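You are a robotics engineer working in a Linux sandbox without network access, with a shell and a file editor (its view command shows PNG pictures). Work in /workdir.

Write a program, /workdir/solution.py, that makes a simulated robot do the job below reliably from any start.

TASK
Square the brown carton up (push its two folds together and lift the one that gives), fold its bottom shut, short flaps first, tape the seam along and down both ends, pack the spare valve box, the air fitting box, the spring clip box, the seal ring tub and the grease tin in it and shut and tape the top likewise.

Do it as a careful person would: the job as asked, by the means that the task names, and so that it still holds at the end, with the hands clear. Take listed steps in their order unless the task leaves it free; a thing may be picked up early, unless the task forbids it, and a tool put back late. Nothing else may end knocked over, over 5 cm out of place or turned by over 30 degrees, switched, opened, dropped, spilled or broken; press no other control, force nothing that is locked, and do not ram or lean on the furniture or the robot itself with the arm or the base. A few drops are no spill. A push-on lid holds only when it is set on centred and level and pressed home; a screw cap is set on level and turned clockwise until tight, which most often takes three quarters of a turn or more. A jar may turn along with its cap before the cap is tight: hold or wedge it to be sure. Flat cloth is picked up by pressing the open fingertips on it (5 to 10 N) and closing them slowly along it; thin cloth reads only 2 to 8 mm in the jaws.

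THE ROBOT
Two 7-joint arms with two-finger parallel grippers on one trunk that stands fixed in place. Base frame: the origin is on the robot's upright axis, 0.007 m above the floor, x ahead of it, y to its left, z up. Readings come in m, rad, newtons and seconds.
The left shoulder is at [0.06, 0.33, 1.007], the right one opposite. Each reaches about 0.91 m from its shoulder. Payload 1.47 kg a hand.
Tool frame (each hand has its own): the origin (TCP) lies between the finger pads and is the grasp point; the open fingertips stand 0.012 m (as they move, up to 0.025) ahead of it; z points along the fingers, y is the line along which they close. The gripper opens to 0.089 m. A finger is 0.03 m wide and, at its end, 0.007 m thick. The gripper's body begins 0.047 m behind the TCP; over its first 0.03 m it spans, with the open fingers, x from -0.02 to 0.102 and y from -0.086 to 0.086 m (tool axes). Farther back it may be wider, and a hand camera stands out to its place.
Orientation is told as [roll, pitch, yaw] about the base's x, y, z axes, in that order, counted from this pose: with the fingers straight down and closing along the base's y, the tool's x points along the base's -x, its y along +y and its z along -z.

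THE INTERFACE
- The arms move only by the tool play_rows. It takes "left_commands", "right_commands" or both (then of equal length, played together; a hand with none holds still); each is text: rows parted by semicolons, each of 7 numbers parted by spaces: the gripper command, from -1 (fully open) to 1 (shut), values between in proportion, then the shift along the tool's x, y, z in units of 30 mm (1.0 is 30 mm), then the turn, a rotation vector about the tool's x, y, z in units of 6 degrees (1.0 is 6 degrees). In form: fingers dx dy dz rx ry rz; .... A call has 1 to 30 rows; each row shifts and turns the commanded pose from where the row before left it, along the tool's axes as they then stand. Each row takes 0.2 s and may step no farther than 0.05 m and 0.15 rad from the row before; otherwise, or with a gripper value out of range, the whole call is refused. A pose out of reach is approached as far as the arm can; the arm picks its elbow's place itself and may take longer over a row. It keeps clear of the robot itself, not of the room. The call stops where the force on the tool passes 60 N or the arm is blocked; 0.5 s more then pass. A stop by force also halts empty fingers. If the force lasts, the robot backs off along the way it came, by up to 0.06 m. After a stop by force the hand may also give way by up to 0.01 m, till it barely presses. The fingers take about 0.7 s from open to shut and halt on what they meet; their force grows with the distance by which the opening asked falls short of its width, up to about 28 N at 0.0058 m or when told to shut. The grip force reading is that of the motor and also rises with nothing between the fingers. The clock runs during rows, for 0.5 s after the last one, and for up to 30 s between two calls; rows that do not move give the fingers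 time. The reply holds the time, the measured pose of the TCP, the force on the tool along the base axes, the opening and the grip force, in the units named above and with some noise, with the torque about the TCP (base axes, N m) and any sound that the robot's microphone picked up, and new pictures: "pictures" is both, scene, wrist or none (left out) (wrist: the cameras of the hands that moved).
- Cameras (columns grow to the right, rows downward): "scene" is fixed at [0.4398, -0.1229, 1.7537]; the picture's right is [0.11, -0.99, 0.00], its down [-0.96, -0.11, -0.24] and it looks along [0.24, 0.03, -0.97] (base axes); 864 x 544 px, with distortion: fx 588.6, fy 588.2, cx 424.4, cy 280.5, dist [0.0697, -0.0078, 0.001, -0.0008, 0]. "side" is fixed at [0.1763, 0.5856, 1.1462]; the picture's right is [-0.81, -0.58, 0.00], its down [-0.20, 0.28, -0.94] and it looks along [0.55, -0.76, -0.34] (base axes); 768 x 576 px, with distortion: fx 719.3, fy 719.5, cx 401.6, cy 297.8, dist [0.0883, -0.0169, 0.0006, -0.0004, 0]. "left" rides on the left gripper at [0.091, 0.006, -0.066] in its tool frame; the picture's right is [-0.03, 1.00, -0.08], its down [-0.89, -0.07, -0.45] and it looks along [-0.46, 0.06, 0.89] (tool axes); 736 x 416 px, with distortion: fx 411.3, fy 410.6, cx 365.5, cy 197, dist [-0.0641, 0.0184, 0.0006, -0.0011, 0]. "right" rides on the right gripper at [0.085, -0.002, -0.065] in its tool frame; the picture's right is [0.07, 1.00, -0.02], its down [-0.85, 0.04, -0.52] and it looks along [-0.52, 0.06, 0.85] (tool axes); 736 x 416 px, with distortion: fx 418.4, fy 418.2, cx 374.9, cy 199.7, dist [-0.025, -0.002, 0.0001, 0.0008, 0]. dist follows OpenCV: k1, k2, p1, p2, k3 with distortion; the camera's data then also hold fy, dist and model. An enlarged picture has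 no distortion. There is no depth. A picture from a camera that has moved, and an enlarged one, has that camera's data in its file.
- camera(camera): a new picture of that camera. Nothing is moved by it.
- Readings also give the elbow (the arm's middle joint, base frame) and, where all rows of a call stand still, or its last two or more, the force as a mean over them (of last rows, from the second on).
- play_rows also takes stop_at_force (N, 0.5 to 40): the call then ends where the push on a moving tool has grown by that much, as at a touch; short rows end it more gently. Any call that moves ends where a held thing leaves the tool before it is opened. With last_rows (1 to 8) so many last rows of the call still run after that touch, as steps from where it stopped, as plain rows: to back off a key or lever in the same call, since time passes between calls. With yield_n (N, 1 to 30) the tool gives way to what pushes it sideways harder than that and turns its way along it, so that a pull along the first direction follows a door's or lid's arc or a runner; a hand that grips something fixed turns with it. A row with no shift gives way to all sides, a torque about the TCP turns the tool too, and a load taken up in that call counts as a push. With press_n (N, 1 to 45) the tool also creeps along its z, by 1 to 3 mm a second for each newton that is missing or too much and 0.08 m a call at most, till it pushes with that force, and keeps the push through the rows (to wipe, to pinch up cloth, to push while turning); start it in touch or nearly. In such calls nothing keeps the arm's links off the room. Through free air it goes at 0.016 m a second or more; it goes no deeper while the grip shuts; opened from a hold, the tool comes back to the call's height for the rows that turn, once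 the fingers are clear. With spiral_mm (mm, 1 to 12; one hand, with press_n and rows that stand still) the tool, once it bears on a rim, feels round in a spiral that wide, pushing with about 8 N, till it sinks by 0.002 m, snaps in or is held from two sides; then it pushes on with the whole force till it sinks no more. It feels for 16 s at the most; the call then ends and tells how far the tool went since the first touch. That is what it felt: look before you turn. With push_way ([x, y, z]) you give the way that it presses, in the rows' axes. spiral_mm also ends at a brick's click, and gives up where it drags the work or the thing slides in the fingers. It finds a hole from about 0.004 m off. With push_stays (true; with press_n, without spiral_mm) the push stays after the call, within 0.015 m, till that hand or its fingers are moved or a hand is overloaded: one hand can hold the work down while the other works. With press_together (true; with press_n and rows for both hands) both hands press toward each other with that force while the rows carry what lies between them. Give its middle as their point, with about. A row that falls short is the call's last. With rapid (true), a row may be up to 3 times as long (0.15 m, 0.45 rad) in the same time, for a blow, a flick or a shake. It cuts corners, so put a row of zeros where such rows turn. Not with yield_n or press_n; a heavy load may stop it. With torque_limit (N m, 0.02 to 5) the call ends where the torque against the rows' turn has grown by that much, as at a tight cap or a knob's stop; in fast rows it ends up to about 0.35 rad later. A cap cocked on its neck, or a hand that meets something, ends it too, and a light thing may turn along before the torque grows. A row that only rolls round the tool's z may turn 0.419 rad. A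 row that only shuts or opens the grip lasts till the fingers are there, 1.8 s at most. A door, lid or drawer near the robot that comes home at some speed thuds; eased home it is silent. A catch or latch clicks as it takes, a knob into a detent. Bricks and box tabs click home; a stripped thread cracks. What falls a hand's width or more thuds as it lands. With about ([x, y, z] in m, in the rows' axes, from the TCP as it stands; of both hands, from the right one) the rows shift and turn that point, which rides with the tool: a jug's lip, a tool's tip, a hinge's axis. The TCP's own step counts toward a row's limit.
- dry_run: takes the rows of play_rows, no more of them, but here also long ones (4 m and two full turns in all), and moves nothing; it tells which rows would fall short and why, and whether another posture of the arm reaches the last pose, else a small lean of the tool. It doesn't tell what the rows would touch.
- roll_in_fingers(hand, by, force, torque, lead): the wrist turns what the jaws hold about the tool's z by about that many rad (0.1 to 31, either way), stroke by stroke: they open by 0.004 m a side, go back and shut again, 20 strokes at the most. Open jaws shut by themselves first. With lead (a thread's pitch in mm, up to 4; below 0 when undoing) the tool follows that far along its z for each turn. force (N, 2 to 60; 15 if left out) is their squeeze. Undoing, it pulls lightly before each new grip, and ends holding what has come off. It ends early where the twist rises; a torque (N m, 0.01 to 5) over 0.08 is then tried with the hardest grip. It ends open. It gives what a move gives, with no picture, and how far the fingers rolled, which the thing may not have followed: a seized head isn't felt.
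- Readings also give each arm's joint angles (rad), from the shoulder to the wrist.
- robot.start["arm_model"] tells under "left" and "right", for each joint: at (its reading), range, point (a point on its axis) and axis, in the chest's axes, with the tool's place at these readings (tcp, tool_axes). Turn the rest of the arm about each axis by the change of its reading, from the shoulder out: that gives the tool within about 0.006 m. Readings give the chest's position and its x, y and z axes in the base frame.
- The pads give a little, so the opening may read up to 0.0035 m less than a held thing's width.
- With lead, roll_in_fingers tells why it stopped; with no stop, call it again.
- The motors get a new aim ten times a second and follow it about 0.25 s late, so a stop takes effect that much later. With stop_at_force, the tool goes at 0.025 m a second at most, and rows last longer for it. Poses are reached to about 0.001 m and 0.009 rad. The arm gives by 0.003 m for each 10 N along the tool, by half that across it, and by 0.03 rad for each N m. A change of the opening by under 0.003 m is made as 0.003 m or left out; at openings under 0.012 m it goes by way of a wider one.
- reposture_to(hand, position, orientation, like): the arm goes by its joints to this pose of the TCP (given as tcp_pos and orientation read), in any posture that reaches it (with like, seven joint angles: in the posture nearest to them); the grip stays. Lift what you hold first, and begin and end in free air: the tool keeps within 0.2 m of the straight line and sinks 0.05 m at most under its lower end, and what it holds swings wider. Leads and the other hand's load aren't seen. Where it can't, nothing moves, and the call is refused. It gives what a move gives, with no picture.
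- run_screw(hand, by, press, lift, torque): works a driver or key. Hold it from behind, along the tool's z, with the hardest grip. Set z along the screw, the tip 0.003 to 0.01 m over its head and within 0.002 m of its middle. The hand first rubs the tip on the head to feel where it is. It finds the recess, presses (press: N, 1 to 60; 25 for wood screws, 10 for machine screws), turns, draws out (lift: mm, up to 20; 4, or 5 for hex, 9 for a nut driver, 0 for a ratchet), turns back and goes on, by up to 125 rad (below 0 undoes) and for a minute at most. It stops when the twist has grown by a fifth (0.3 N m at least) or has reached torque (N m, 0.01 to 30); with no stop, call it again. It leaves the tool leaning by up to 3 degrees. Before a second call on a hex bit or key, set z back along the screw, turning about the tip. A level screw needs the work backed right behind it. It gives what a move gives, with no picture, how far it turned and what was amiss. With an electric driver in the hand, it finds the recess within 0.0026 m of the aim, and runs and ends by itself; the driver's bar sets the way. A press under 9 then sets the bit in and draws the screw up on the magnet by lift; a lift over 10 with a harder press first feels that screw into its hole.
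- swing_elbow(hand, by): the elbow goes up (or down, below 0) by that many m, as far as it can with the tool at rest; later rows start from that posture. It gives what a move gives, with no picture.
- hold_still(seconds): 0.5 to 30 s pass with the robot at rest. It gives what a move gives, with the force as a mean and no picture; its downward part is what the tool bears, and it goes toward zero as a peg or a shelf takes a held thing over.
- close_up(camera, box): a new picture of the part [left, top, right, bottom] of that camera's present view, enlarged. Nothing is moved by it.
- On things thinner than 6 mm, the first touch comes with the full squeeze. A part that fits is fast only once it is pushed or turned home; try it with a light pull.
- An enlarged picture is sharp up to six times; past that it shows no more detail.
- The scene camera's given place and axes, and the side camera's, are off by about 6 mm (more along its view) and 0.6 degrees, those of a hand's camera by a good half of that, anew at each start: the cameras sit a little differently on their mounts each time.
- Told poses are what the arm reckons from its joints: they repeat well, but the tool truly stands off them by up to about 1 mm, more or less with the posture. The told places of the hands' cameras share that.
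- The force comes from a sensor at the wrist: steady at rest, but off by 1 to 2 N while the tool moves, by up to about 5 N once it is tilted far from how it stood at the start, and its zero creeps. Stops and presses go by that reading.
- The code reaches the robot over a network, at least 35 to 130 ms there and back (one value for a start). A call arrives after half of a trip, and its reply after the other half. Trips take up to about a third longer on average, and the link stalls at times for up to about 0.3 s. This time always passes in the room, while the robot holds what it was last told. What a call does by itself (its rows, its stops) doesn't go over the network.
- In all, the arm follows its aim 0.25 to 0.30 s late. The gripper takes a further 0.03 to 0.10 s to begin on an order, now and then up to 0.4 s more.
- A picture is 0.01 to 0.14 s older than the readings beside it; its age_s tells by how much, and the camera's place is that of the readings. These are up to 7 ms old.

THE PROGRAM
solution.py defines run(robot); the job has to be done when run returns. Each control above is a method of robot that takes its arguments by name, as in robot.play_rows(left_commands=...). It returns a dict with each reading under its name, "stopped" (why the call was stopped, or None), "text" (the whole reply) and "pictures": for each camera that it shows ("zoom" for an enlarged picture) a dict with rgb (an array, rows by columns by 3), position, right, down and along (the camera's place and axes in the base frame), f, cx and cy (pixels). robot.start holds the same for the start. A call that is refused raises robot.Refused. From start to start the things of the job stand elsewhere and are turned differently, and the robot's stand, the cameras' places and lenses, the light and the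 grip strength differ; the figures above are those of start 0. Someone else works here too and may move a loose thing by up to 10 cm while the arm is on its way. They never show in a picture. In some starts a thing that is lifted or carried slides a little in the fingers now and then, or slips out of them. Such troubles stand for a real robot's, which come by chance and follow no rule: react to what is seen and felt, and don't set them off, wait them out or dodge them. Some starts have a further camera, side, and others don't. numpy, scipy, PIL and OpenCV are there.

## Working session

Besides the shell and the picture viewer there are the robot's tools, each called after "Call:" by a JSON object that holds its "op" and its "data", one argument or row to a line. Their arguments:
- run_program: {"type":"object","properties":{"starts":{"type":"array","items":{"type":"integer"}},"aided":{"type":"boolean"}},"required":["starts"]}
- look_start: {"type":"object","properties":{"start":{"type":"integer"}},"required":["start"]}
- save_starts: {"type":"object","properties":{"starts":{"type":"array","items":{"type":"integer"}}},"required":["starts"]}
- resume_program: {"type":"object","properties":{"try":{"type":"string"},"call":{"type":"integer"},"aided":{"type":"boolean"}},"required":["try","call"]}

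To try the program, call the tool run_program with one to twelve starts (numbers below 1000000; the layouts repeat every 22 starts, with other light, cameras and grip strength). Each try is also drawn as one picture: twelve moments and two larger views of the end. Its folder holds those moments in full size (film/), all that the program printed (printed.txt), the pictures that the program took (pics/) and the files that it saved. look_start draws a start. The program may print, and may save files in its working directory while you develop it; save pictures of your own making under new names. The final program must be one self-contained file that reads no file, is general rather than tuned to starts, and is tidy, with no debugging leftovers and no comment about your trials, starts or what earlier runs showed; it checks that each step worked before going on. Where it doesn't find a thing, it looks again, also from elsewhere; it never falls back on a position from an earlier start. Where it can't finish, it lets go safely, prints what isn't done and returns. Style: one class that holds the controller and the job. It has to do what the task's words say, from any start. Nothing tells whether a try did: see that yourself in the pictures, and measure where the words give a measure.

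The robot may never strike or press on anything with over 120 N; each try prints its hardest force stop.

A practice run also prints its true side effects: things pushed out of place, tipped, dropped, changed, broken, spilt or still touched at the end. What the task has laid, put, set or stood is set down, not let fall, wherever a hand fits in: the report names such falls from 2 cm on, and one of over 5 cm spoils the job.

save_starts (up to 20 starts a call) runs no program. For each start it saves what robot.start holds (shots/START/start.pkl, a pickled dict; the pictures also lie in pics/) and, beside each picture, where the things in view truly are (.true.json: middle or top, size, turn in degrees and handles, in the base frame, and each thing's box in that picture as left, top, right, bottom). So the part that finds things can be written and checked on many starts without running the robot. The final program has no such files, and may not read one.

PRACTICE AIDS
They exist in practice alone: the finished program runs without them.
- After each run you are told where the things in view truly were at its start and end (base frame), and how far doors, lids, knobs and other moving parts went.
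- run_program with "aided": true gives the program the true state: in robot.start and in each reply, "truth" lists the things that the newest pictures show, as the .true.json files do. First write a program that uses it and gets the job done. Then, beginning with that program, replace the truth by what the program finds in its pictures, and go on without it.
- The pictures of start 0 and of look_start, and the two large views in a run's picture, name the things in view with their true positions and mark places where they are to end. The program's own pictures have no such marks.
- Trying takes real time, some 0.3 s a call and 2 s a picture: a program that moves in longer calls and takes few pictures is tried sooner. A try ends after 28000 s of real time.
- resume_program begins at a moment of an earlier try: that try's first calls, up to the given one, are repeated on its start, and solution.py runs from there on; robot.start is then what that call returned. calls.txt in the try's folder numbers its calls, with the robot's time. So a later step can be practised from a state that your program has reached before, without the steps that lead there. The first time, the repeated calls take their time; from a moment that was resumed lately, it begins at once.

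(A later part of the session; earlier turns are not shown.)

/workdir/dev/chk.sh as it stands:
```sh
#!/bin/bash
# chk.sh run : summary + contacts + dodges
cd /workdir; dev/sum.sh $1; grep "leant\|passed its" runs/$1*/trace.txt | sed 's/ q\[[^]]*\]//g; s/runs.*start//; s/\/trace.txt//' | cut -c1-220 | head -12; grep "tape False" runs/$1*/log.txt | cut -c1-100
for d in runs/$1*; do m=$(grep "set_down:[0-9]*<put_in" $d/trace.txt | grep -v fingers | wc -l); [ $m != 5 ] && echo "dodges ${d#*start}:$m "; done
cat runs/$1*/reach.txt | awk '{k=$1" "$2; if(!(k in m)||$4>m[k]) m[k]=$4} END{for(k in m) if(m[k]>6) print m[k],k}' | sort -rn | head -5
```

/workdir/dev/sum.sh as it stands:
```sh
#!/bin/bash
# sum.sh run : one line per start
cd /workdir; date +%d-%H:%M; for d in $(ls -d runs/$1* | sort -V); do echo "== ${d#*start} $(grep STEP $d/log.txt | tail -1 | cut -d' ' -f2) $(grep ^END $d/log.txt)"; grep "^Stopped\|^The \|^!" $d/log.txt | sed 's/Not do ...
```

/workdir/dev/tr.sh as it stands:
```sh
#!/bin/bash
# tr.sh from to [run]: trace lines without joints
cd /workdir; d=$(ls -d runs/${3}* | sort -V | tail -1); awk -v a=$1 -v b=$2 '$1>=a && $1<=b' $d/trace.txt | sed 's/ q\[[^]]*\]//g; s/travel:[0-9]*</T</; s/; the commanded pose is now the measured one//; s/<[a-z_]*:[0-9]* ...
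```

Call:
{"op": "run_program", "data": {
  "starts": [305,302,311,312,313,314,315,316,317,318,319,320]
}}

```text
start 305: the program ran to its end; ended at 917 s after 493 calls; force stops 0; side effects: none; picture: runs/083_start305/film.png
truly, at the start (base frame, m): brown carton middle [0.682, -0.193, 0.764], turned -80.0 degrees; spare valve box middle [0.714, 0.118, 0.78], turned 176.0 degrees; brown carton inside top [0.639, -0.201, 0.851], turned -80.0 degrees; air fitting box middle [0.825, 0.074, 0.778], turned -5.0 degrees; spring clip box middle [0.603, 0.19, 0.776], turned 164.0 degrees; seal ring tub middle [0.546, 0.092, 0.783], turned -87.0 degrees; grease tin middle [0.714, 0.199, 0.777], turned 174.0 degrees; brown carton left bottom flap middle [0.588, -0.175, 0.771], turned to 0.0 degrees (shut 90.0, open 0.0); brown carton front bottom flap middle [0.59, -0.21, 0.764], turned to 0.0 degrees (shut 90.0, open 0.0); brown carton back bottom flap middle [0.621, -0.377, 0.774], turned to 0.0 degrees (shut 90.0, open 0.0); brown carton left wall middle [0.676, -0.158, 0.771], turned to 2.0 degrees (shut 90.0, open 0.0); brown carton right bottom flap middle [0.631, -0.411, 0.767], turned to -0.0 degrees (shut 90.0, open 0.0); brown carton back wall middle [0.713, -0.36, 0.774], turned to 178.0 degrees (shut 90.0, open 0.0)
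truly, at the end (base frame, m): brown carton middle [0.692, 0.025, 0.814], turned -30.0 degrees; grease tin middle [0.598, 0.013, 0.784], turned 115.0 degrees
truly, parts that move: brown carton left bottom flap turns from 90 (shut) to 0 (open) degrees: 0 at the start, 0 to 98.3 on the way, 89.7 at the end; brown carton front bottom flap turns from 90 (shut) to 0 (open) degrees: 0 at the start, -0.1 to 90.3 on the way, 90 at the end; brown carton back bottom flap turns from 90 (shut) to 0 (open) degrees: 0 at the start, 0 to 90.3 on the way, 90 at the end; brown carton left wall turns from 90 (shut) to 0 (open) degrees: 2 at the start, 2 to 134.8 on the way, 89.9 at the end; brown carton right bottom flap turns from 90 (shut) to 0 (open) degrees: -0 at the start, -0.1 to 96.7 on the way, 89.7 at the end; brown carton back wall turns from 90 (shut) to 0 (open) degrees: 178 at the start, 45.2 to 178 on the way, 90.1 at the end; brown carton right wall turns from 90 (shut) to 0 (open) degrees: 2 at the start, 2 to 134.8 on the way, 89.9 at the end; brown carton back top flap turns from 90 (shut) to 0 (open) degrees: 0 at the start, -0.1 to 90.3 on the way, 90.2 at the end

start 302: the program ran to its end; ended at 979 s after 523 calls; force stops 0; side effects: none; picture: runs/083_start302/film.png
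truly, at the start (base frame, m): brown carton middle [0.65, -0.215, 0.768], turned -99.0 degrees; spare valve box middle [0.695, -0.022, 0.784], turned -60.0 degrees; brown carton inside top [0.606, -0.208, 0.855], turned -99.0 degrees; air fitting box middle [0.644, 0.098, 0.782], turned -106.0 degrees; spring clip box middle [0.57, -0.013, 0.781], turned -172.0 degrees; seal ring tub middle [0.802, -0.025, 0.787], turned -97.0 degrees; grease tin middle [0.829, 0.146, 0.784], turned -102.0 degrees; brown carton back bottom flap middle [0.53, -0.368, 0.778], turned to 0.0 degrees (shut 90.0, open 0.0); brown carton front bottom flap middle [0.558, -0.2, 0.768], turned to 0.0 degrees (shut 90.0, open 0.0); brown carton left bottom flap middle [0.567, -0.166, 0.775], turned to 0.0 degrees (shut 90.0, open 0.0); brown carton right bottom flap middle [0.528, -0.403, 0.771], turned to -0.0 degrees (shut 90.0, open 0.0); brown carton back wall middle [0.622, -0.383, 0.778], turned to 178.0 degrees (shut 90.0, open 0.0); brown carton left wall middle [0.656, -0.181, 0.775], turned to 2.0 degrees (shut 90.0, open 0.0); brown carton right wall middle [0.617, -0.418, 0.771], turned to 2.0 degrees (shut 90.0, open 0.0)
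truly, at the end (base frame, m): brown carton middle [0.687, 0.01, 0.819], turned -30.0 degrees; air fitting box middle [0.706, -0.071, 0.79], turned 9.0 degrees
truly, parts that move: brown carton back bottom flap turns from 90 (shut) to 0 (open) degrees: 0 at the start, 0 to 90.3 on the way, 90 at the end; brown carton front bottom flap turns from 90 (shut) to 0 (open) degrees: 0 at the start, -0.1 to 90.3 on the way, 90 at the end; brown carton left bottom flap turns from 90 (shut) to 0 (open) degrees: 0 at the start, 0 to 97.3 on the way, 89.7 at the end; brown carton right bottom flap turns from 90 (shut) to 0 (open) degrees: -0 at the start, -0 to 95.5 on the way, 89.7 at the end; brown carton back wall turns from 90 (shut) to 0 (open) degrees: 178 at the start, 45 to 178 on the way, 90.1 at the end; brown carton left wall turns from 90 (shut) to 0 (open) degrees: 2 at the start, 2 to 109.5 on the way, 89.9 at the end; brown carton right wall turns from 90 (shut) to 0 (open) degrees: 2 at the start, 2 to 135 on the way, 89.9 at the end; brown carton right top flap turns from 90 (shut) to 0 (open) degrees: -0 at the start, -0 to 96.4 on the way, 90 at the end

start 311: the program ran to its end; ended at 936 s after 489 calls; force stops 0; side effects: none; picture: runs/083_start311/film.png
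truly, at the start (base frame, m): brown carton middle [0.604, -0.178, 0.767], turned -80.0 degrees; spare valve box middle [0.744, 0.094, 0.784], turned 97.0 degrees; brown carton inside top [0.56, -0.186, 0.854], turned -80.0 degrees; air fitting box middle [0.654, 0.263, 0.782], turned 143.0 degrees; spring clip box middle [0.85, 0.013, 0.78], turned -87.0 degrees; seal ring tub middle [0.711, -0.014, 0.786], turned -29.0 degrees; grease tin middle [0.6, 0.112, 0.781], turned 72.0 degrees; brown carton back bottom flap middle [0.542, -0.362, 0.777], turned to 0.0 degrees (shut 90.0, open 0.0); brown carton back wall middle [0.634, -0.346, 0.777], turned to 178.0 degrees (shut 90.0, open 0.0); brown carton right bottom flap middle [0.552, -0.396, 0.77], turned to -0.0 degrees (shut 90.0, open 0.0); brown carton right wall middle [0.64, -0.38, 0.77], turned to 2.0 degrees (shut 90.0, open 0.0); brown carton front bottom flap middle [0.511, -0.195, 0.767], turned to 0.0 degrees (shut 90.0, open 0.0); brown carton left bottom flap middle [0.509, -0.16, 0.774], turned to 0.0 degrees (shut 90.0, open 0.0); brown carton back top flap middle [0.726, -0.329, 0.777], turned to 0.0 degrees (shut 90.0, open 0.0); brown carton left wall middle [0.597, -0.144, 0.774], turned to 2.0 degrees (shut 90.0, open 0.0); brown carton right top flap middle [0.729, -0.364, 0.77], turned to -0.0 degrees (shut 90.0, open 0.0)
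truly, at the end (base frame, m): brown carton middle [0.696, 0.024, 0.818], turned -29.0 degrees; spare valve box middle [0.571, -0.077, 0.791], turned 151.0 degrees; brown carton inside top [0.653, -0.051, 0.773], turned -29.0 degrees; air fitting box middle [0.717, -0.059, 0.789], turned -171.0 degrees; spring clip box middle [0.664, -0.129, 0.787], turned -27.0 degrees; seal ring tub middle [0.64, -0.042, 0.791], turned 9.0 degrees; grease tin middle [0.601, 0.007, 0.788], turned 24.0 degrees
truly, parts that move: brown carton back bottom flap turns from 90 (shut) to 0 (open) degrees: 0 at the start, 0 to 90.3 on the way, 90 at the end; brown carton back wall turns from 90 (shut) to 0 (open) degrees: 178 at the start, 45 to 178 on the way, 89.5 at the end; brown carton right bottom flap turns from 90 (shut) to 0 (open) degrees: -0 at the start, -0 to 96.7 on the way, 89.7 at the end; brown carton right wall turns from 90 (shut) to 0 (open) degrees: 2 at the start, 2 to 135 on the way, 90.5 at the end; brown carton front bottom flap turns from 90 (shut) to 0 (open) degrees: 0 at the start, -0.1 to 90.3 on the way, 90 at the end; brown carton left bottom flap turns from 90 (shut) to 0 (open) degrees: 0 at the start, 0 to 98.9 on the way, 89.7 at the end; brown carton back top flap turns from 90 (shut) to 0 (open) degrees: 0 at the start, 0 to 90.3 on the way, 90.2 at the end; brown carton left wall turns from 90 (shut) to 0 (open) degrees: 2 at the start, 2 to 103 on the way, 90.5 at the end

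start 312: the program ran to its end; ended at 883 s after 485 calls; force stops 0; side effects: none; picture: runs/083_start312/film.png
truly, at the start (base frame, m): brown carton middle [0.672, -0.179, 0.763], turned -98.0 degrees; spare valve box middle [0.539, 0.059, 0.782], turned 22.0 degrees; brown carton inside top [0.628, -0.173, 0.85], turned -98.0 degrees; air fitting box middle [0.645, 0.209, 0.78], turned 169.0 degrees; spring clip box middle [0.764, 0.231, 0.778], turned 3.0 degrees; seal ring tub middle [0.82, 0.09, 0.78], turned 109.0 degrees; grease tin middle [0.827, 0.014, 0.777], turned -101.0 degrees; brown carton back bottom flap middle [0.555, -0.334, 0.773], turned to 0.0 degrees (shut 90.0, open 0.0); brown carton right bottom flap middle [0.554, -0.37, 0.766], turned to -0.0 degrees (shut 90.0, open 0.0); brown carton back wall middle [0.648, -0.348, 0.773], turned to 178.0 degrees (shut 90.0, open 0.0); brown carton front bottom flap middle [0.579, -0.166, 0.763], turned to 0.0 degrees (shut 90.0, open 0.0); brown carton back top flap middle [0.741, -0.361, 0.773], turned to 0.0 degrees (shut 90.0, open 0.0); brown carton left bottom flap middle [0.588, -0.132, 0.77], turned to 0.0 degrees (shut 90.0, open 0.0); brown carton left wall middle [0.677, -0.145, 0.77], turned to 2.0 degrees (shut 90.0, open 0.0); brown carton front top flap middle [0.765, -0.192, 0.763], turned to 0.0 degrees (shut 90.0, open 0.0); brown carton left top flap middle [0.766, -0.157, 0.77], turned to 0.0 degrees (shut 90.0, open 0.0)
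truly, at the end (base frame, m): brown carton middle [0.669, -0.024, 0.814], turned -30.0 degrees; spare valve box middle [0.542, -0.12, 0.789], turned -30.0 degrees; brown carton inside top [0.625, -0.099, 0.769], turned -30.0 degrees; air fitting box middle [0.685, -0.102, 0.787], turned -171.0 degrees; spring clip box middle [0.637, -0.171, 0.785], turned -27.0 degrees; seal ring tub middle [0.608, -0.086, 0.786], turned 137.0 degrees; grease tin middle [0.572, -0.037, 0.784], turned -133.0 degrees
truly, parts that move: brown carton back bottom flap turns from 90 (shut) to 0 (open) degrees: 0 at the start, 0 to 90.3 on the way, 90 at the end; brown carton right bottom flap turns from 90 (shut) to 0 (open) degrees: -0 at the start, -0 to 96.2 on the way, 89.7 at the end; brown carton back wall turns from 90 (shut) to 0 (open) degrees: 178 at the start, 45 to 178 on the way, 89 at the end; brown carton front bottom flap turns from 90 (shut) to 0 (open) degrees: 0 at the start, -0.2 to 90.3 on the way, 90 at the end; brown carton back top flap turns from 90 (shut) to 0 (open) degrees: 0 at the start, -0.4 to 90.3 on the way, 90.2 at the end; brown carton left bottom flap turns from 90 (shut) to 0 (open) degrees: 0 at the start, 0 to 98.2 on the way, 89.7 at the end; brown carton left wall turns from 90 (shut) to 0 (open) degrees: 2 at the start, 2 to 135 on the way, 91 at the end; brown carton front top flap turns from 90 (shut) to 0 (open) degrees: 0 at the start, -0.9 to 90.3 on the way, 90.3 at the end

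start 313: the program ran to its end; ended at 872 s after 460 calls; force stops 0; side effects: none; picture: runs/083_start313/film.png
truly, at the start (base frame, m): brown carton middle [0.663, -0.175, 0.756], turned -91.0 degrees; spare valve box middle [0.772, 0.034, 0.773], turned -79.0 degrees; brown carton inside top [0.619, -0.174, 0.842], turned -91.0 degrees; air fitting box middle [0.633, 0.183, 0.771], turned 152.0 degrees; spring clip box middle [0.743, 0.247, 0.769], turned 14.0 degrees; seal ring tub middle [0.865, 0.065, 0.774], turned -72.0 degrees; grease tin middle [0.669, 0.041, 0.771], turned 139.0 degrees; brown carton front bottom flap middle [0.569, -0.173, 0.756], turned to 0.0 degrees (shut 90.0, open 0.0); brown carton left bottom flap middle [0.574, -0.138, 0.762], turned to 0.0 degrees (shut 90.0, open 0.0); brown carton back bottom flap middle [0.565, -0.343, 0.765], turned to 0.0 degrees (shut 90.0, open 0.0); brown carton right bottom flap middle [0.568, -0.378, 0.759], turned to -0.0 degrees (shut 90.0, open 0.0); brown carton left wall middle [0.664, -0.14, 0.762], turned to 2.0 degrees (shut 90.0, open 0.0); brown carton back wall middle [0.659, -0.345, 0.765], turned to 178.0 degrees (shut 90.0, open 0.0); brown carton right wall middle [0.658, -0.38, 0.759], turned to 2.0 degrees (shut 90.0, open 0.0); brown carton left top flap middle [0.754, -0.142, 0.762], turned to 0.0 degrees (shut 90.0, open 0.0); brown carton front top flap middle [0.757, -0.177, 0.756], turned to 0.0 degrees (shut 90.0, open 0.0)
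truly, at the end (base frame, m): brown carton middle [0.749, 0.015, 0.806], turned -38.0 degrees; spare valve box middle [0.609, -0.065, 0.78], turned -38.0 degrees; brown carton inside top [0.696, -0.054, 0.762], turned -38.0 degrees; air fitting box middle [0.755, -0.067, 0.778], turned -179.0 degrees; spring clip box middle [0.696, -0.129, 0.776], turned -35.0 degrees; seal ring tub middle [0.683, -0.04, 0.78], turned -52.0 degrees; grease tin middle [0.652, 0.012, 0.778], turned 87.0 degrees
truly, parts that move: brown carton front bottom flap turns from 90 (shut) to 0 (open) degrees: 0 at the start, -0.1 to 90.3 on the way, 90 at the end; brown carton left bottom flap turns from 90 (shut) to 0 (open) degrees: 0 at the start, 0 to 97.5 on the way, 89.7 at the end; brown carton back bottom flap turns from 90 (shut) to 0 (open) degrees: 0 at the start, 0 to 90.3 on the way, 90 at the end; brown carton right bottom flap turns from 90 (shut) to 0 (open) degrees: -0 at the start, -0 to 95.7 on the way, 89.7 at the end; brown carton left wall turns from 90 (shut) to 0 (open) degrees: 2 at the start, 2 to 109 on the way, 90.3 at the end; brown carton back wall turns from 90 (shut) to 0 (open) degrees: 178 at the start, 45.1 to 178 on the way, 89.7 at the end; brown carton right wall turns from 90 (shut) to 0 (open) degrees: 2 at the start, 2 to 134.9 on the way, 90.3 at the end; brown carton left top flap turns from 90 (shut) to 0 (open) degrees: 0 at the start, 0 to 97.7 on the way, 90 at the end

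start 314: the program ran to its end; ended at 1018 s after 564 calls; force stops 0; side effects: none; picture: runs/083_start314/film.png
truly, at the start (base frame, m): brown carton middle [0.625, -0.194, 0.76], turned -90.0 degrees; spare valve box middle [0.842, 0.072, 0.777], turned 94.0 degrees; brown carton inside top [0.58, -0.194, 0.846], turned -90.0 degrees; air fitting box middle [0.707, 0.04, 0.775], turned -87.0 degrees; spring clip box middle [0.549, 0.004, 0.773], turned -69.0 degrees; seal ring tub middle [0.748, 0.195, 0.777], turned -81.0 degrees; grease tin middle [0.588, 0.253, 0.774], turned -77.0 degrees; brown carton back bottom flap middle [0.532, -0.365, 0.769], turned to 0.0 degrees (shut 90.0, open 0.0); brown carton front bottom flap middle [0.531, -0.195, 0.76], turned to 0.0 degrees (shut 90.0, open 0.0); brown carton left bottom flap middle [0.535, -0.16, 0.767], turned to 0.0 degrees (shut 90.0, open 0.0); brown carton right bottom flap middle [0.536, -0.4, 0.763], turned to -0.0 degrees (shut 90.0, open 0.0); brown carton back wall middle [0.626, -0.364, 0.769], turned to 178.0 degrees (shut 90.0, open 0.0); brown carton left wall middle [0.625, -0.159, 0.767], turned to 2.0 degrees (shut 90.0, open 0.0); brown carton right wall middle [0.626, -0.399, 0.763], turned to 2.0 degrees (shut 90.0, open 0.0); brown carton back top flap middle [0.72, -0.363, 0.769], turned to 0.0 degrees (shut 90.0, open 0.0); brown carton front top flap middle [0.719, -0.193, 0.76], turned to 0.0 degrees (shut 90.0, open 0.0)
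truly, at the end (base frame, m): brown carton middle [0.657, -0.019, 0.81], turned -29.0 degrees; spare valve box middle [0.534, -0.119, 0.785], turned 151.0 degrees; air fitting box middle [0.679, -0.1, 0.782], turned 9.0 degrees; grease tin middle [0.563, -0.036, 0.781], turned -139.0 degrees
truly, parts that move: brown carton back bottom flap turns from 90 (shut) to 0 (open) degrees: 0 at the start, 0 to 90.3 on the way, 90 at the end; brown carton front bottom flap turns from 90 (shut) to 0 (open) degrees: 0 at the start, -0.1 to 90.3 on the way, 90 at the end; brown carton left bottom flap turns from 90 (shut) to 0 (open) degrees: 0 at the start, 0 to 98.8 on the way, 89.7 at the end; brown carton right bottom flap turns from 90 (shut) to 0 (open) degrees: -0 at the start, -0 to 97.5 on the way, 89.7 at the end; brown carton back wall turns from 90 (shut) to 0 (open) degrees: 178 at the start, 45 to 178 on the way, 90.1 at the end; brown carton left wall turns from 90 (shut) to 0 (open) degrees: 2 at the start, 2 to 103.3 on the way, 89.9 at the end; brown carton right wall turns from 90 (shut) to 0 (open) degrees: 2 at the start, 2 to 135 on the way, 89.9 at the end; brown carton back top flap turns from 90 (shut) to 0 (open) degrees: 0 at the start, -0.2 to 90.3 on the way, 90.2 at the end

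start 315: the program ran to its end; ended at 917 s after 487 calls; force stops 0; side effects: none; picture: runs/083_start315/film.png
truly, at the start (base frame, m): brown carton middle [0.712, -0.241, 0.765], turned -97.0 degrees; spare valve box middle [0.673, -0.025, 0.782], turned -178.0 degrees; brown carton inside top [0.668, -0.236, 0.852], turned -97.0 degrees; air fitting box middle [0.713, 0.207, 0.78], turned -108.0 degrees; spring clip box middle [0.542, 0.076, 0.778], turned 14.0 degrees; seal ring tub middle [0.535, -0.073, 0.784], turned -45.0 degrees; grease tin middle [0.806, 0.129, 0.78], turned -159.0 degrees; brown carton front bottom flap middle [0.619, -0.23, 0.765], turned to 0.0 degrees (shut 90.0, open 0.0); brown carton left bottom flap middle [0.627, -0.196, 0.772], turned to 0.0 degrees (shut 90.0, open 0.0); brown carton back bottom flap middle [0.598, -0.399, 0.775], turned to 0.0 degrees (shut 90.0, open 0.0); brown carton right bottom flap middle [0.598, -0.434, 0.768], turned to -0.0 degrees (shut 90.0, open 0.0); brown carton left wall middle [0.716, -0.207, 0.772], turned to 2.0 degrees (shut 90.0, open 0.0)
truly, at the end (base frame, m): brown carton middle [0.666, -0.013, 0.816], turned -28.0 degrees; spare valve box middle [0.541, -0.115, 0.789], turned 152.0 degrees; brown carton inside top [0.625, -0.089, 0.771], turned -28.0 degrees; air fitting box middle [0.688, -0.094, 0.787], turned -170.0 degrees; spring clip box middle [0.636, -0.164, 0.785], turned -25.0 degrees; seal ring tub middle [0.609, -0.078, 0.789], turned 7.0 degrees; grease tin middle [0.571, -0.03, 0.787], turned 147.0 degrees
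truly, parts that move: brown carton front bottom flap turns from 90 (shut) to 0 (open) degrees: 0 at the start, -0.1 to 90.3 on the way, 90 at the end; brown carton left bottom flap turns from 90 (shut) to 0 (open) degrees: 0 at the start, 0 to 98.2 on the way, 89.7 at the end; brown carton back bottom flap turns from 90 (shut) to 0 (open) degrees: 0 at the start, 0 to 90.3 on the way, 90 at the end; brown carton right bottom flap turns from 90 (shut) to 0 (open) degrees: -0 at the start, -0 to 96.5 on the way, 89.7 at the end; brown carton left wall turns from 90 (shut) to 0 (open) degrees: 2 at the start, 2 to 102.8 on the way, 90 at the end; brown carton right wall turns from 90 (shut) to 0 (open) degrees: 2 at the start, 2 to 135 on the way, 90 at the end; brown carton back wall turns from 90 (shut) to 0 (open) degrees: 178 at the start, 45 to 178 on the way, 90 at the end; brown carton back top flap turns from 90 (shut) to 0 (open) degrees: 0 at the start, 0 to 90.3 on the way, 90.2 at the end

start 316: the program ran to its end; ended at 949 s after 498 calls; force stops 0; side effects: none; picture: runs/083_start316/film.png
truly, at the start (base frame, m): brown carton middle [0.677, -0.167, 0.768], turned -82.0 degrees; spare valve box middle [0.66, 0.074, 0.787], turned -39.0 degrees; brown carton inside top [0.633, -0.174, 0.855], turned -82.0 degrees; air fitting box middle [0.767, 0.262, 0.785], turned 75.0 degrees; spring clip box middle [0.629, 0.217, 0.783], turned 43.0 degrees; seal ring tub middle [0.82, 0.101, 0.786], turned 9.0 degrees; grease tin middle [0.565, -0.004, 0.783], turned -80.0 degrees; brown carton front bottom flap middle [0.585, -0.181, 0.768], turned to 0.0 degrees (shut 90.0, open 0.0); brown carton left bottom flap middle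 [0.583, -0.146, 0.775], turned to 0.0 degrees (shut 90.0, open 0.0); brown carton back bottom flap middle [0.61, -0.349, 0.778], turned to 0.0 degrees (shut 90.0, open 0.0); brown carton right bottom flap middle [0.619, -0.383, 0.771], turned to -0.0 degrees (shut 90.0, open 0.0); brown carton left wall middle [0.672, -0.132, 0.775], turned to 2.0 degrees (shut 90.0, open 0.0)
truly, at the end (base frame, m): brown carton middle [0.678, -0.001, 0.819], turned -28.0 degrees; spare valve box middle [0.556, -0.102, 0.794], turned -28.0 degrees; brown carton inside top [0.637, -0.077, 0.774], turned -28.0 degrees; air fitting box middle [0.7, -0.081, 0.792], turned 10.0 degrees; spring clip box middle [0.649, -0.149, 0.79], turned -25.0 degrees; seal ring tub middle [0.621, -0.067, 0.792], turned 39.0 degrees; grease tin middle [0.583, -0.017, 0.79], turned -84.0 degrees
truly, parts that move: brown carton front bottom flap turns from 90 (shut) to 0 (open) degrees: 0 at the start, -0.2 to 90.3 on the way, 90 at the end; brown carton left bottom flap turns from 90 (shut) to 0 (open) degrees: 0 at the start, 0 to 98.3 on the way, 89.7 at the end; brown carton back bottom flap turns from 90 (shut) to 0 (open) degrees: 0 at the start, 0 to 90.3 on the way, 90 at the end; brown carton right bottom flap turns from 90 (shut) to 0 (open) degrees: -0 at the start, -0.1 to 96.1 on the way, 89.7 at the end; brown carton left wall turns from 90 (shut) to 0 (open) degrees: 2 at the start, 2 to 133.3 on the way, 90.1 at the end; brown carton right wall turns from 90 (shut) to 0 (open) degrees: 2 at the start, 2 to 133.3 on the way, 90.1 at the end; brown carton back wall turns from 90 (shut) to 0 (open) degrees: 178 at the start, 46.7 to 178 on the way, 89.9 at the end; brown carton right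 top flap turns from 90 (shut) to 0 (open) degrees: -0 at the start, -0 to 96.5 on the way, 90 at the end

start 317: the program ran to its end; ended at 1002 s after 563 calls; force stops 0; side effects: none; picture: runs/083_start317/film.png
truly, at the start (base frame, m): brown carton middle [0.674, -0.221, 0.768], turned -98.0 degrees; spare valve box middle [0.889, -0.028, 0.783], turned 75.0 degrees; brown carton inside top [0.63, -0.215, 0.854], turned -98.0 degrees; air fitting box middle [0.573, -0.027, 0.782], turned 158.0 degrees; spring clip box middle [0.624, 0.13, 0.78], turned 127.0 degrees; seal ring tub middle [0.728, 0.167, 0.787], turned 5.0 degrees; grease tin middle [0.842, 0.061, 0.781], turned 71.0 degrees; brown carton back bottom flap middle [0.558, -0.376, 0.777], turned to 0.0 degrees (shut 90.0, open 0.0); brown carton front bottom flap middle [0.581, -0.208, 0.768], turned to 0.0 degrees (shut 90.0, open 0.0); brown carton left bottom flap middle [0.59, -0.174, 0.774], turned to 0.0 degrees (shut 90.0, open 0.0); brown carton back wall middle [0.651, -0.389, 0.777], turned to 178.0 degrees (shut 90.0, open 0.0); brown carton left wall middle [0.679, -0.186, 0.774], turned to 2.0 degrees (shut 90.0, open 0.0); brown carton right bottom flap middle [0.557, -0.412, 0.771], turned to -0.0 degrees (shut 90.0, open 0.0); brown carton back top flap middle [0.744, -0.402, 0.777], turned to 0.0 degrees (shut 90.0, open 0.0); brown carton front top flap middle [0.767, -0.234, 0.768], turned to 0.0 degrees (shut 90.0, open 0.0); brown carton left top flap middle [0.768, -0.198, 0.774], turned to 0.0 degrees (shut 90.0, open 0.0)
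truly, at the end (base frame, m): brown carton middle [0.686, 0.01, 0.818], turned -30.0 degrees; spare valve box middle [0.561, -0.091, 0.791], turned 149.0 degrees; brown carton inside top [0.642, -0.065, 0.774], turned -30.0 degrees; air fitting box middle [0.706, -0.069, 0.789], turned -172.0 degrees; spring clip box middle [0.652, -0.141, 0.787], turned 153.0 degrees; seal ring tub middle [0.63, -0.054, 0.793], turned 28.0 degrees; grease tin middle [0.591, -0.004, 0.788], turned 19.0 degrees
truly, parts that move: brown carton back bottom flap turns from 90 (shut) to 0 (open) degrees: 0 at the start, 0 to 90.3 on the way, 90 at the end; brown carton front bottom flap turns from 90 (shut) to 0 (open) degrees: 0 at the start, 0 to 90.3 on the way, 90 at the end; brown carton left bottom flap turns from 90 (shut) to 0 (open) degrees: 0 at the start, 0 to 98.7 on the way, 89.7 at the end; brown carton back wall turns from 90 (shut) to 0 (open) degrees: 178 at the start, 45 to 178 on the way, 90 at the end; brown carton left wall turns from 90 (shut) to 0 (open) degrees: 2 at the start, 2 to 135 on the way, 90 at the end; brown carton right bottom flap turns from 90 (shut) to 0 (open) degrees: -0 at the start, -0 to 96.5 on the way, 89.7 at the end; brown carton back top flap turns from 90 (shut) to 0 (open) degrees: 0 at the start, 0 to 90.3 on the way, 90.2 at the end; brown carton front top flap turns from 90 (shut) to 0 (open) degrees: 0 at the start, -1 to 90.3 on the way, 90.3 at the end

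start 318: the program ran to its end; ended at 1031 s after 572 calls; force stops 0; side effects: none; picture: runs/083_start318/film.png
truly, at the start (base frame, m): brown carton middle [0.678, -0.21, 0.764], turned -88.0 degrees; spare valve box middle [0.81, 0.168, 0.783], turned 152.0 degrees; brown carton inside top [0.633, -0.211, 0.851], turned -88.0 degrees; air fitting box middle [0.624, 0.164, 0.781], turned 35.0 degrees; spring clip box middle [0.648, -0.023, 0.779], turned 57.0 degrees; seal ring tub middle [0.779, 0.014, 0.783], turned 77.0 degrees; grease tin middle [0.701, 0.076, 0.778], turned 1.0 degrees; brown carton front bottom flap middle [0.584, -0.213, 0.764], turned to 0.0 degrees (shut 90.0, open 0.0); brown carton left bottom flap middle [0.587, -0.178, 0.771], turned to 0.0 degrees (shut 90.0, open 0.0); brown carton back bottom flap middle [0.59, -0.383, 0.774], turned to 0.0 degrees (shut 90.0, open 0.0); brown carton right bottom flap middle [0.595, -0.418, 0.767], turned to -0.0 degrees (shut 90.0, open 0.0); brown carton left wall middle [0.676, -0.175, 0.771], turned to 2.0 degrees (shut 90.0, open 0.0); brown carton back wall middle [0.684, -0.379, 0.774], turned to 178.0 degrees (shut 90.0, open 0.0)
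truly, at the end (base frame, m): brown carton middle [0.682, 0.02, 0.815], turned -28.0 degrees
truly, parts that move: brown carton front bottom flap turns from 90 (shut) to 0 (open) degrees: 0 at the start, -0.3 to 90.3 on the way, 90 at the end; brown carton left bottom flap turns from 90 (shut) to 0 (open) degrees: 0 at the start, 0 to 97.5 on the way, 89.7 at the end; brown carton back bottom flap turns from 90 (shut) to 0 (open) degrees: 0 at the start, 0 to 90.3 on the way, 90 at the end; brown carton right bottom flap turns from 90 (shut) to 0 (open) degrees: -0 at the start, -0 to 95.9 on the way, 89.7 at the end; brown carton left wall turns from 90 (shut) to 0 (open) degrees: 2 at the start, 2 to 108.9 on the way, 89.9 at the end; brown carton back wall turns from 90 (shut) to 0 (open) degrees: 178 at the start, 45.7 to 178 on the way, 90.1 at the end; brown carton right wall turns from 90 (shut) to 0 (open) degrees: 2 at the start, 2 to 134.3 on the way, 89.9 at the end; brown carton right top flap turns from 90 (shut) to 0 (open) degrees: -0 at the start, -0 to 97.1 on the way, 90 at the end

start 319: the program ran to its end; ended at 954 s after 514 calls; force stops 0; side effects: none; picture: runs/083_start319/film.png
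truly, at the start (base frame, m): spare valve box middle [0.686, -0.008, 0.783], turned 0.0 degrees; brown carton inside top [0.59, -0.315, 0.852], turned -95.0 degrees; air fitting box middle [0.696, 0.098, 0.781], turned 49.0 degrees; spring clip box middle [0.763, -0.106, 0.779], turned -114.0 degrees; seal ring tub middle [0.56, 0.04, 0.782], turned -151.0 degrees; grease tin middle [0.598, -0.127, 0.78], turned 39.0 degrees; brown carton back bottom flap middle [0.525, -0.48, 0.775], turned to 0.0 degrees (shut 90.0, open 0.0); brown carton right bottom flap middle [0.525, -0.515, 0.768], turned to -0.0 degrees (shut 90.0, open 0.0); brown carton back wall middle [0.618, -0.489, 0.775], turned to 178.0 degrees (shut 90.0, open 0.0); brown carton right wall middle [0.615, -0.524, 0.768], turned to 2.0 degrees (shut 90.0, open 0.0); brown carton front bottom flap middle [0.541, -0.311, 0.765], turned to 0.0 degrees (shut 90.0, open 0.0); brown carton left bottom flap middle [0.548, -0.276, 0.772], turned to 0.0 degrees (shut 90.0, open 0.0); brown carton left wall middle [0.637, -0.284, 0.772], turned to 2.0 degrees (shut 90.0, open 0.0); brown carton back top flap middle [0.711, -0.497, 0.775], turned to 0.0 degrees (shut 90.0, open 0.0); brown carton right top flap middle [0.704, -0.532, 0.768], turned to -0.0 degrees (shut 90.0, open 0.0); brown carton front top flap middle [0.728, -0.328, 0.765], turned to 0.0 degrees (shut 90.0, open 0.0)
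truly, at the end (base frame, m): brown carton middle [0.667, -0.016, 0.816], turned -29.0 degrees; spare valve box middle [0.544, -0.117, 0.79], turned -29.0 degrees; air fitting box middle [0.688, -0.095, 0.788], turned 10.0 degrees; spring clip box middle [0.638, -0.165, 0.786], turned -26.0 degrees; seal ring tub middle [0.609, -0.08, 0.788], turned -64.0 degrees; grease tin middle [0.571, -0.033, 0.787], turned 10.0 degrees
truly, parts that move: brown carton back bottom flap turns from 90 (shut) to 0 (open) degrees: 0 at the start, 0 to 90.3 on the way, 90 at the end; brown carton right bottom flap turns from 90 (shut) to 0 (open) degrees: -0 at the start, -0.1 to 96.2 on the way, 89.7 at the end; brown carton back wall turns from 90 (shut) to 0 (open) degrees: 178 at the start, 45 to 178 on the way, 89.9 at the end; brown carton right wall turns from 90 (shut) to 0 (open) degrees: 2 at the start, 2 to 135 on the way, 90.1 at the end; brown carton front bottom flap turns from 90 (shut) to 0 (open) degrees: 0 at the start, -0.1 to 90.3 on the way, 90 at the end; brown carton left bottom flap turns from 90 (shut) to 0 (open) degrees: 0 at the start, -0.1 to 98.3 on the way, 89.7 at the end; brown carton left wall turns from 90 (shut) to 0 (open) degrees: 2 at the start, 2 to 103.9 on the way, 90.1 at the end; brown carton back top flap turns from 90 (shut) to 0 (open) degrees: 0 at the start, -0.1 to 90.3 on the way, 90.2 at the end

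start 320: the program ran to its end; ended at 891 s after 500 calls; force stops 0; side effects: none; picture: runs/083_start320/film.png
truly, at the start (base frame, m): brown carton middle [0.61, -0.209, 0.767], turned -71.0 degrees; spare valve box middle [0.7, 0.228, 0.785], turned 88.0 degrees; brown carton inside top [0.567, -0.224, 0.854], turned -71.0 degrees; air fitting box middle [0.608, 0.255, 0.783], turned -54.0 degrees; spring clip box middle [0.739, 0.089, 0.781], turned -70.0 degrees; seal ring tub middle [0.602, 0.034, 0.785], turned -11.0 degrees; grease tin middle [0.558, 0.116, 0.782], turned 151.0 degrees; brown carton left bottom flap middle [0.513, -0.206, 0.774], turned to 0.0 degrees (shut 90.0, open 0.0); brown carton front bottom flap middle [0.521, -0.24, 0.767], turned to 0.0 degrees (shut 90.0, open 0.0); brown carton left wall middle [0.598, -0.176, 0.774], turned to 2.0 degrees (shut 90.0, open 0.0); brown carton back bottom flap middle [0.578, -0.4, 0.777], turned to 0.0 degrees (shut 90.0, open 0.0); brown carton right bottom flap middle [0.593, -0.432, 0.77], turned to -0.0 degrees (shut 90.0, open 0.0); brown carton back wall middle [0.666, -0.369, 0.777], turned to 178.0 degrees (shut 90.0, open 0.0); brown carton left top flap middle [0.683, -0.146, 0.774], turned to 0.0 degrees (shut 90.0, open 0.0); brown carton right wall middle [0.678, -0.402, 0.77], turned to 2.0 degrees (shut 90.0, open 0.0); brown carton front top flap middle [0.698, -0.178, 0.767], turned to 0.0 degrees (shut 90.0, open 0.0)
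truly, at the end (base frame, m): brown carton middle [0.689, 0.005, 0.818], turned -31.0 degrees; spare valve box middle [0.606, -0.099, 0.791], turned 171.0 degrees; brown carton inside top [0.645, -0.07, 0.773], turned -31.0 degrees; air fitting box middle [0.683, -0.038, 0.797], turned -2.0 degrees; spring clip box middle [0.709, -0.097, 0.788], turned 3.0 degrees; seal ring tub middle [0.611, -0.014, 0.792], turned 8.0 degrees; grease tin middle [0.554, -0.04, 0.797], turned 95.0 degrees
truly, parts that move: brown carton left bottom flap turns from 90 (shut) to 0 (open) degrees: 0 at the start, 0 to 98 on the way, 89.7 at the end; brown carton front bottom flap turns from 90 (shut) to 0 (open) degrees: 0 at the start, -0.2 to 90.3 on the way, 90 at the end; brown carton left wall turns from 90 (shut) to 0 (open) degrees: 2 at the start, 2 to 110.1 on the way, 90.4 at the end; brown carton back bottom flap turns from 90 (shut) to 0 (open) degrees: 0 at the start, 0 to 90.3 on the way, 90 at the end; brown carton right bottom flap turns from 90 (shut) to 0 (open) degrees: -0 at the start, -0 to 95.8 on the way, 89.7 at the end; brown carton back wall turns from 90 (shut) to 0 (open) degrees: 178 at the start, 45 to 178 on the way, 89.6 at the end; brown carton left top flap turns from 90 (shut) to 0 (open) degrees: 0 at the start, -6.7 to 97.2 on the way, 90 at the end; brown carton right wall turns from 90 (shut) to 0 (open) degrees: 2 at the start, 2 to 135 on the way, 90.4 at the end
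```

```bash
cd /workdir; dev/sum.sh 083 | cut -c1-260; dev/chk.sh 083 | cut -c1-220; grep -n -A12 "STEP 6" runs/083_start320/log.txt | cut -c1-200
```

```text
05-09:26
== 302 9 END 523 t 979
! 369 what the left hand held has slipped out put_in:1874<pack_item:1838<pack:1824
== 305 9 END 493 t 917
! 385 an item was not felt between the fingers grip:1206<pick:1188<pack_item:1837
== 311 9 END 489 t 936
== 312 9 END 485 t 883
== 313 9 END 460 t 872
== 314 9 END 564 t 1018
! 56 what the left hand held has slipped out pick:1189<put_aside:1128<rearrange:1102
! 85 what the left hand held has slipped out pick:1189<put_aside:1128<rearrange:1102
! 245 what the right hand held has slipped out travel:549<lay_strip:1754<tape_seam:1804
== 315 9 END 487 t 917
== 316 9 END 498 t 949
== 317 9 END 563 t 1002
! 89 an item was not felt between the fingers grip:1206<pick:1188<put_aside:1128
== 318 9 END 572 t 1031
! 65 the fingers do not get round the spring clip box pick:1187<put_aside:1128<rearrange:1102
! 361 what the left hand held has slipped out pick:1189<pack_item:1837<pack:1824
! 379 what the left hand held has slipped out put_in:1872<pack_item:1838<pack:1824
! 477 the short flaps jam fold_short_flaps:1504<fold_shut:1470
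== 319 9 END 514 t 954
== 320 9 END 500 t 891
05-09:26
== 302 9 END 523 t 979
! 369 what the left hand held has slipped out put_in:1874<pack_item:1838<pack:1824
== 305 9 END 493 t 917
! 385 an item was not felt between the fingers grip:1206<pick:1188<pack_item:1837
== 311 9 END 489 t 936
== 312 9 END 485 t 883
== 313 9 END 460 t 872
== 314 9 END 564 t 1018
! 56 what the left hand held has slipped out pick:1189<put_aside:1128<rearrange:1102
! 85 what the left hand held has slipped out pick:1189<put_aside:1128<rearrange:1102
! 245 what the right hand held has slipped out travel:549<lay_strip:1754<tape_seam:1804
== 315 9 END 487 t 917
== 316 9 END 498 t 949
== 317 9 END 563 t 1002
! 89 an item was not felt between the fingers grip:1206<pick:1188<put_aside:1128
== 318 9 END 572 t 1031
! 65 the fingers do not get round the spring clip box pick:1187<put_aside:1128<rearrange:1102
! 361 what the left hand held has slipped out pick:1189<pack_item:1837<pack:1824
! 379 what the left hand held has slipped out put_in:1872<pack_item:1838<pack:1824
! 477 the short flaps jam fold_short_flaps:1504<fold_shut:1470
== 319 9 END 514 t 954
== 320 9 END 500 t 891
dodges 320:27 
8 tip_over:1384<stand_upright:1439 right
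8 tip_over:1384<stand_bottom_up:1432 right
7 open_sleeve:1311<square_up:1253 left
31:STEP 6 pack call 298 t 543
32-  418 carton -0.6 moved [9.5 6.8] -0.7 share 0.86
33-STEP 7 fold_shut call 418 t 743
34-STEP 8 tape_seam call 437 t 787
35-  440 carton -0.1 moved [0.6 0.0] -0.1 share 0.83
36-  442 gun ('[763 -551]', 8, 1)
37-  444 gun ('[765 -552]', 8, 1)
38-  448 inhand [1.6 0.4 1.5 1.8]
39-  452 inhand [0.8 0.8 3.8 9.4]
40-  492 carton -0.4 moved [3.3 -4.2] 0.2 share 0.94
41-  492 tape True [0.22 0.30 0.34 0.39 0.38 0.38 0.37 0.32 0.30 0.27 0.20 0.14]
42-  496 tape True [0.91 0.83 0.76]
43-  499 tape True [0.22 0.19 0.17]
```

```bash
cd /workdir && dev/tr.sh 298 345 083_start320 | cut -c1-150; ls runs/083_start320/p0[34]*.pkl | xargs -n1 basename | tr '\n' ' '; ls runs/083_start318/p0[345]*.pkl | xargs -n1 basename | tr '\n' ' '; grep -A22 "STEP 6" runs/083_start318/log.txt | cut -c1-160;  dev/tr.sh 466 482 083_start318 | cut -c1-150
```

```text
298 543 look_at_carton:917 right
299 544 fingers:537 l p[520 240 1270] F[0.4 0.0 -0.3] o88.9/0 
300 544 look_for_items:872<pack:1823 left
301 549 T r p[546 -219 1008] F[-0.5 0.3 -2.4] o88.6/0 
302 551 back_up_carton:1856 r p[561 -193 839] F[-0.6 0.0 -2.3] o88.6/0 
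303 552 back_up_carton:1857 r p[576 -166 840] F[-0.5 0.1 -2.4] o88.6/0 
304 555 T l p[700 233 914] F[0.3 -0.2 -0.3] o88.9/0 
305 555 look_closely:890 left
306 557 pick:1185 l p[697 210 839] F[-0.1 -0.1 -0.7] o62.6/0 
307 559 pick:1186 l p[698 211 808] F[0.4 0.3 -0.5] o62.6/0 
308 560 fingers:537 l p[698 211 808] F[-0.2 0.5 0.2] o48.6/11 
309 561 pick:1189 l p[698 212 878] F[0.2 0.5 -3.1] o47.6/9 
310 563 put_in:1872 l p[660 211 1040] F[0.5 0.3 -2.9] o47.6/9 
311 565 put_in:1874 l p[630 -74 1040] F[0.2 -0.2 -3.3] o47.6/9 
312 568 put_in:1875 l p[594 -55 880] F[0.2 0.2 -2.8] o47.6/9 
313 571 set_down:1218 l p[593 -55 821] F[0.2 0.3 -3.6] o47.6/9  TOUCH
314 572 fingers:537 l p[594 -55 822] F[0.4 0.2 -0.5] o56.3/0 
315 573 put_in:1882 l p[593 -55 868] F[0.5 -0.5 -1.2] o56.3/0 
316 574 fingers:537 l p[593 -55 868] F[0.2 0.1 -0.3] o0.0/20 
317 576 sweep:1897 l p[598 -15 850] F[0.1 -0.1 -0.5] o0.0/20 
318 580 sweep:1898 l p[570 -64 826] F[0.0 0.8 -0.3] o0.0/20 
319 581 sweep:1900 l p[581 -46 853] F[-0.2 0.3 -0.6] o0.0/19 
320 583 put_in:1885 l p[631 -74 1041] F[0.1 0.0 -0.4] o0.0/19 
321 586 T l p[521 240 1270] F[0.2 0.3 -0.4] o0.0/19 
322 588 fingers:537 l p[520 240 1270] F[0.2 0.4 -0.3] o88.6/0 
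323 588 look_for_items:872<pack:1823 left
324 590 back_up_carton:1857 r p[577 -167 839] F[-0.5 0.4 -2.0] o88.6/0 
325 592 T l p[761 364 899] F[0.1 0.7 -1.5] o88.6/0 
326 592 look_closely:890 left
327 593 pick:1185 l p[769 364 833] F[0.2 0.2 -0.1] o60.5/0 
328 595 pick:1186 l p[769 364 801] F[0.2 0.2 -0.5] o60.5/0 
329 596 fingers:537 l p[769 364 801] F[0.1 0.3 -0.3] o45.5/7 
330 597 pick:1189 l p[768 364 870] F[0.4 0.2 -1.8] o45.5/7 
331 600 put_in:1872 l p[692 364 1041] F[0.1 0.4 -2.6] o45.5/7 
332 603 put_in:1874 l p[633 -75 1041] F[1.3 0.5 -1.6] o45.5/7 
333 606 put_in:1875 l p[653 -89 872] F[0.3 0.1 -2.4] o45.5/7 
334 608 set_down:1218 l p[653 -89 847] F[0.4 0.3 -2.3] o45.5/7  TOUCH
335 609 set_down:1216 l p[658 -80 853] F[0.2 0.3 -1.9] o45.5/8 
336 610 set_down:1218 l p[658 -80 847] F[0.4 0.6 -0.6] o45.5/7  TOUCH
337 612 set_down:1216 l p[663 -70 852] F[0.0 -0.8 -1.6] o45.5/7 
338 613 set_down:1218 l p[664 -70 847] F[0.5 0.6 -0.6] o45.5/7  TOUCH
339 614 set_down:1216 l p[653 -89 852] F[0.4 0.4 -2.4] o45.5/7 
340 615 set_down:1218 l p[653 -89 847] F[0.2 0.0 -2.1] o45.5/8  TOUCH
341 617 fingers:537 l p[653 -89 846] F[1.5 1.2 0.1] o53.9/1 
342 618 put_in:1882 l p[652 -90 891] F[0.3 0.4 -0.6] o53.6/0 
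343 620 fingers:537 l p[652 -89 891] F[0.2 0.3 -0.6] o0.0/19 
344 621 sweep:1897 l p[681 -69 857] F[-4.5 1.4 11.5] o0.0/19 
345 622 sweep:1898 l p[683 -70 856] F[0.1 -0.5 -0.5] o0.0/19  TOUCH
p0300.pkl p0305.pkl p0323.pkl p0326.pkl p0350.pkl p0353.pkl p0371.pkl p0374.pkl p0394.pkl p0397.pkl p0418.pkl p0440.pkl p0442.pkl p0444.pkl p0448.pkl p0452.pkl p0492.pkl p0495.pkl p0498.pkl p0308.pkl p0318.pkl p0320.pkl p0322.pkl p0336.pkl p0354.pkl p0357.pkl p0362.pkl p0363.pkl p0369.pkl p0374.pkl p0380.pkl p0381.pkl p0387.pkl p0392.pkl p0410.pkl p0413.pkl p0427.pkl p0430.pkl p0444.pkl p0447.pkl p0462.pkl p0478.pkl p0479.pkl p0505.pkl p0507.pkl p0509.pkl p0513.pkl p0517.pkl p0564.pkl p0567.pkl p0570.pkl p0572.pkl STEP 6 pack call 318 t 579
! 361 what the left hand held has slipped out pick:1189<pack_item:1837<pack:1824
! 379 what the left hand held has slipped out put_in:1872<pack_item:1838<pack:1824
  462 carton 10.2 moved [-6.2 -6.8] 2.5 share 0.68
STEP 7 fold_shut call 462 t 826
! 477 the short flaps jam fold_short_flaps:1504<fold_shut:1470
STEP 8 tape_seam call 502 t 917
  505 carton -0.2 moved [6.2 8.9] 0.8 share 0.72
  507 gun ('[819 -593]', 23, 1)
  509 gun ('[819 -595]', 23, 1)
  513 inhand [0.1 -0.1 1.4 0.9]
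  517 inhand [2.8 0.5 0.9 3.1]
  564 carton -0.1 moved [-0.1 -1.1] -0.3 share 0.93
  564 tape True [0.36 0.40 0.42 0.45 0.46 0.43 0.36 0.35 0.29 0.25 0.23 0.12]
  568 tape True [0.69 0.65 0.64]
  571 tape True [0.20 0.18 0.19]
STEP 9 tidy_gun call 571 t 1031
  572 gun ('[816 -594]', 24, 1)
END 572 t 1031
466 833 fingers:537 l p[469 -25 1004] F[-2.4 1.0 1.2] o0.0/23 
467 835 fold_short_flaps:1493<fold_shut:1470 l p[469 -25 935] F[-2.3 1.1 1.0] o0.0/23 r p[710 -135 934] F[-0.3 -0.1 -0.5] o88.3/0 
468 838 fold_short_flaps:1497<fold_shut:1470 l p[525 -56 917] F[-7.4 5.8 4.3] o0.0/22 r p[653 -105 933] F[3.8 -2.0 -0.1] o88.8/2 
469 840 fold_short_flaps:1499<fold_shut:1470 l p[537 -66 901] F[-14.6 9.0 27.0] o0.0/23 r p[624 -88 873] F[0.9 -1.9 5.6] o89.5/3 
470 842 fold_short_flaps:1502<fold_shut:1470 l p[536 -65 902] F[-3.1 2.0 3.5] o0.0/23 r p[633 -93 914] F[-0.3 -0.1 0.0] o88.3/0 stopped in row 6 (righ
471 844 fold_short_flaps:1502<fold_shut:1470 l p[526 -59 915] F[-2.5 1.6 2.1] o0.0/22 r p[651 -103 932] F[-0.7 -0.1 -0.2] o88.3/0 
472 846 fold_short_flaps:1499<fold_shut:1470 l p[536 -67 900] F[-18.0 10.2 30.6] o0.0/23 r p[623 -87 870] F[0.5 -1.9 5.4] o89.5/3 
473 849 fold_short_flaps:1502<fold_shut:1470 l p[526 -60 915] F[-2.5 1.6 1.6] o0.0/23 r p[650 -102 931] F[-0.5 0.4 -0.3] o88.3/0 
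474 852 fold_short_flaps:1499<fold_shut:1470 l p[535 -69 900] F[-18.6 10.5 32.4] o0.0/23 r p[623 -87 870] F[1.0 -1.1 5.0] o89.5/2 
475 854 fold_short_flaps:1502<fold_shut:1470 l p[526 -60 914] F[-2.3 1.5 1.4] o0.0/22 r p[651 -103 931] F[-0.3 0.5 -0.2] o88.3/0 
476 857 fold_short_flaps:1499<fold_shut:1470 l p[536 -68 900] F[-16.7 9.4 30.7] o0.0/22 r p[623 -87 871] F[1.1 -0.5 4.7] o89.5/2 
477 860 fold_short_flaps:1502<fold_shut:1470 l p[526 -60 915] F[-2.8 1.3 1.6] o0.0/22 r p[651 -102 932] F[-0.5 0.7 0.1] o88.3/0 
478 860  scene
479 860  side
480 862 let_go:1939 r p[650 -102 1091] F[-0.7 -0.2 0.4] o88.3/0 
481 866 T r p[520 -470 1270] F[-0.3 0.0 -0.1] o88.3/0 
482 868 let_go:1939 l p[526 -61 1094] F[-1.8 1.0 1.2] o0.0/23 
```

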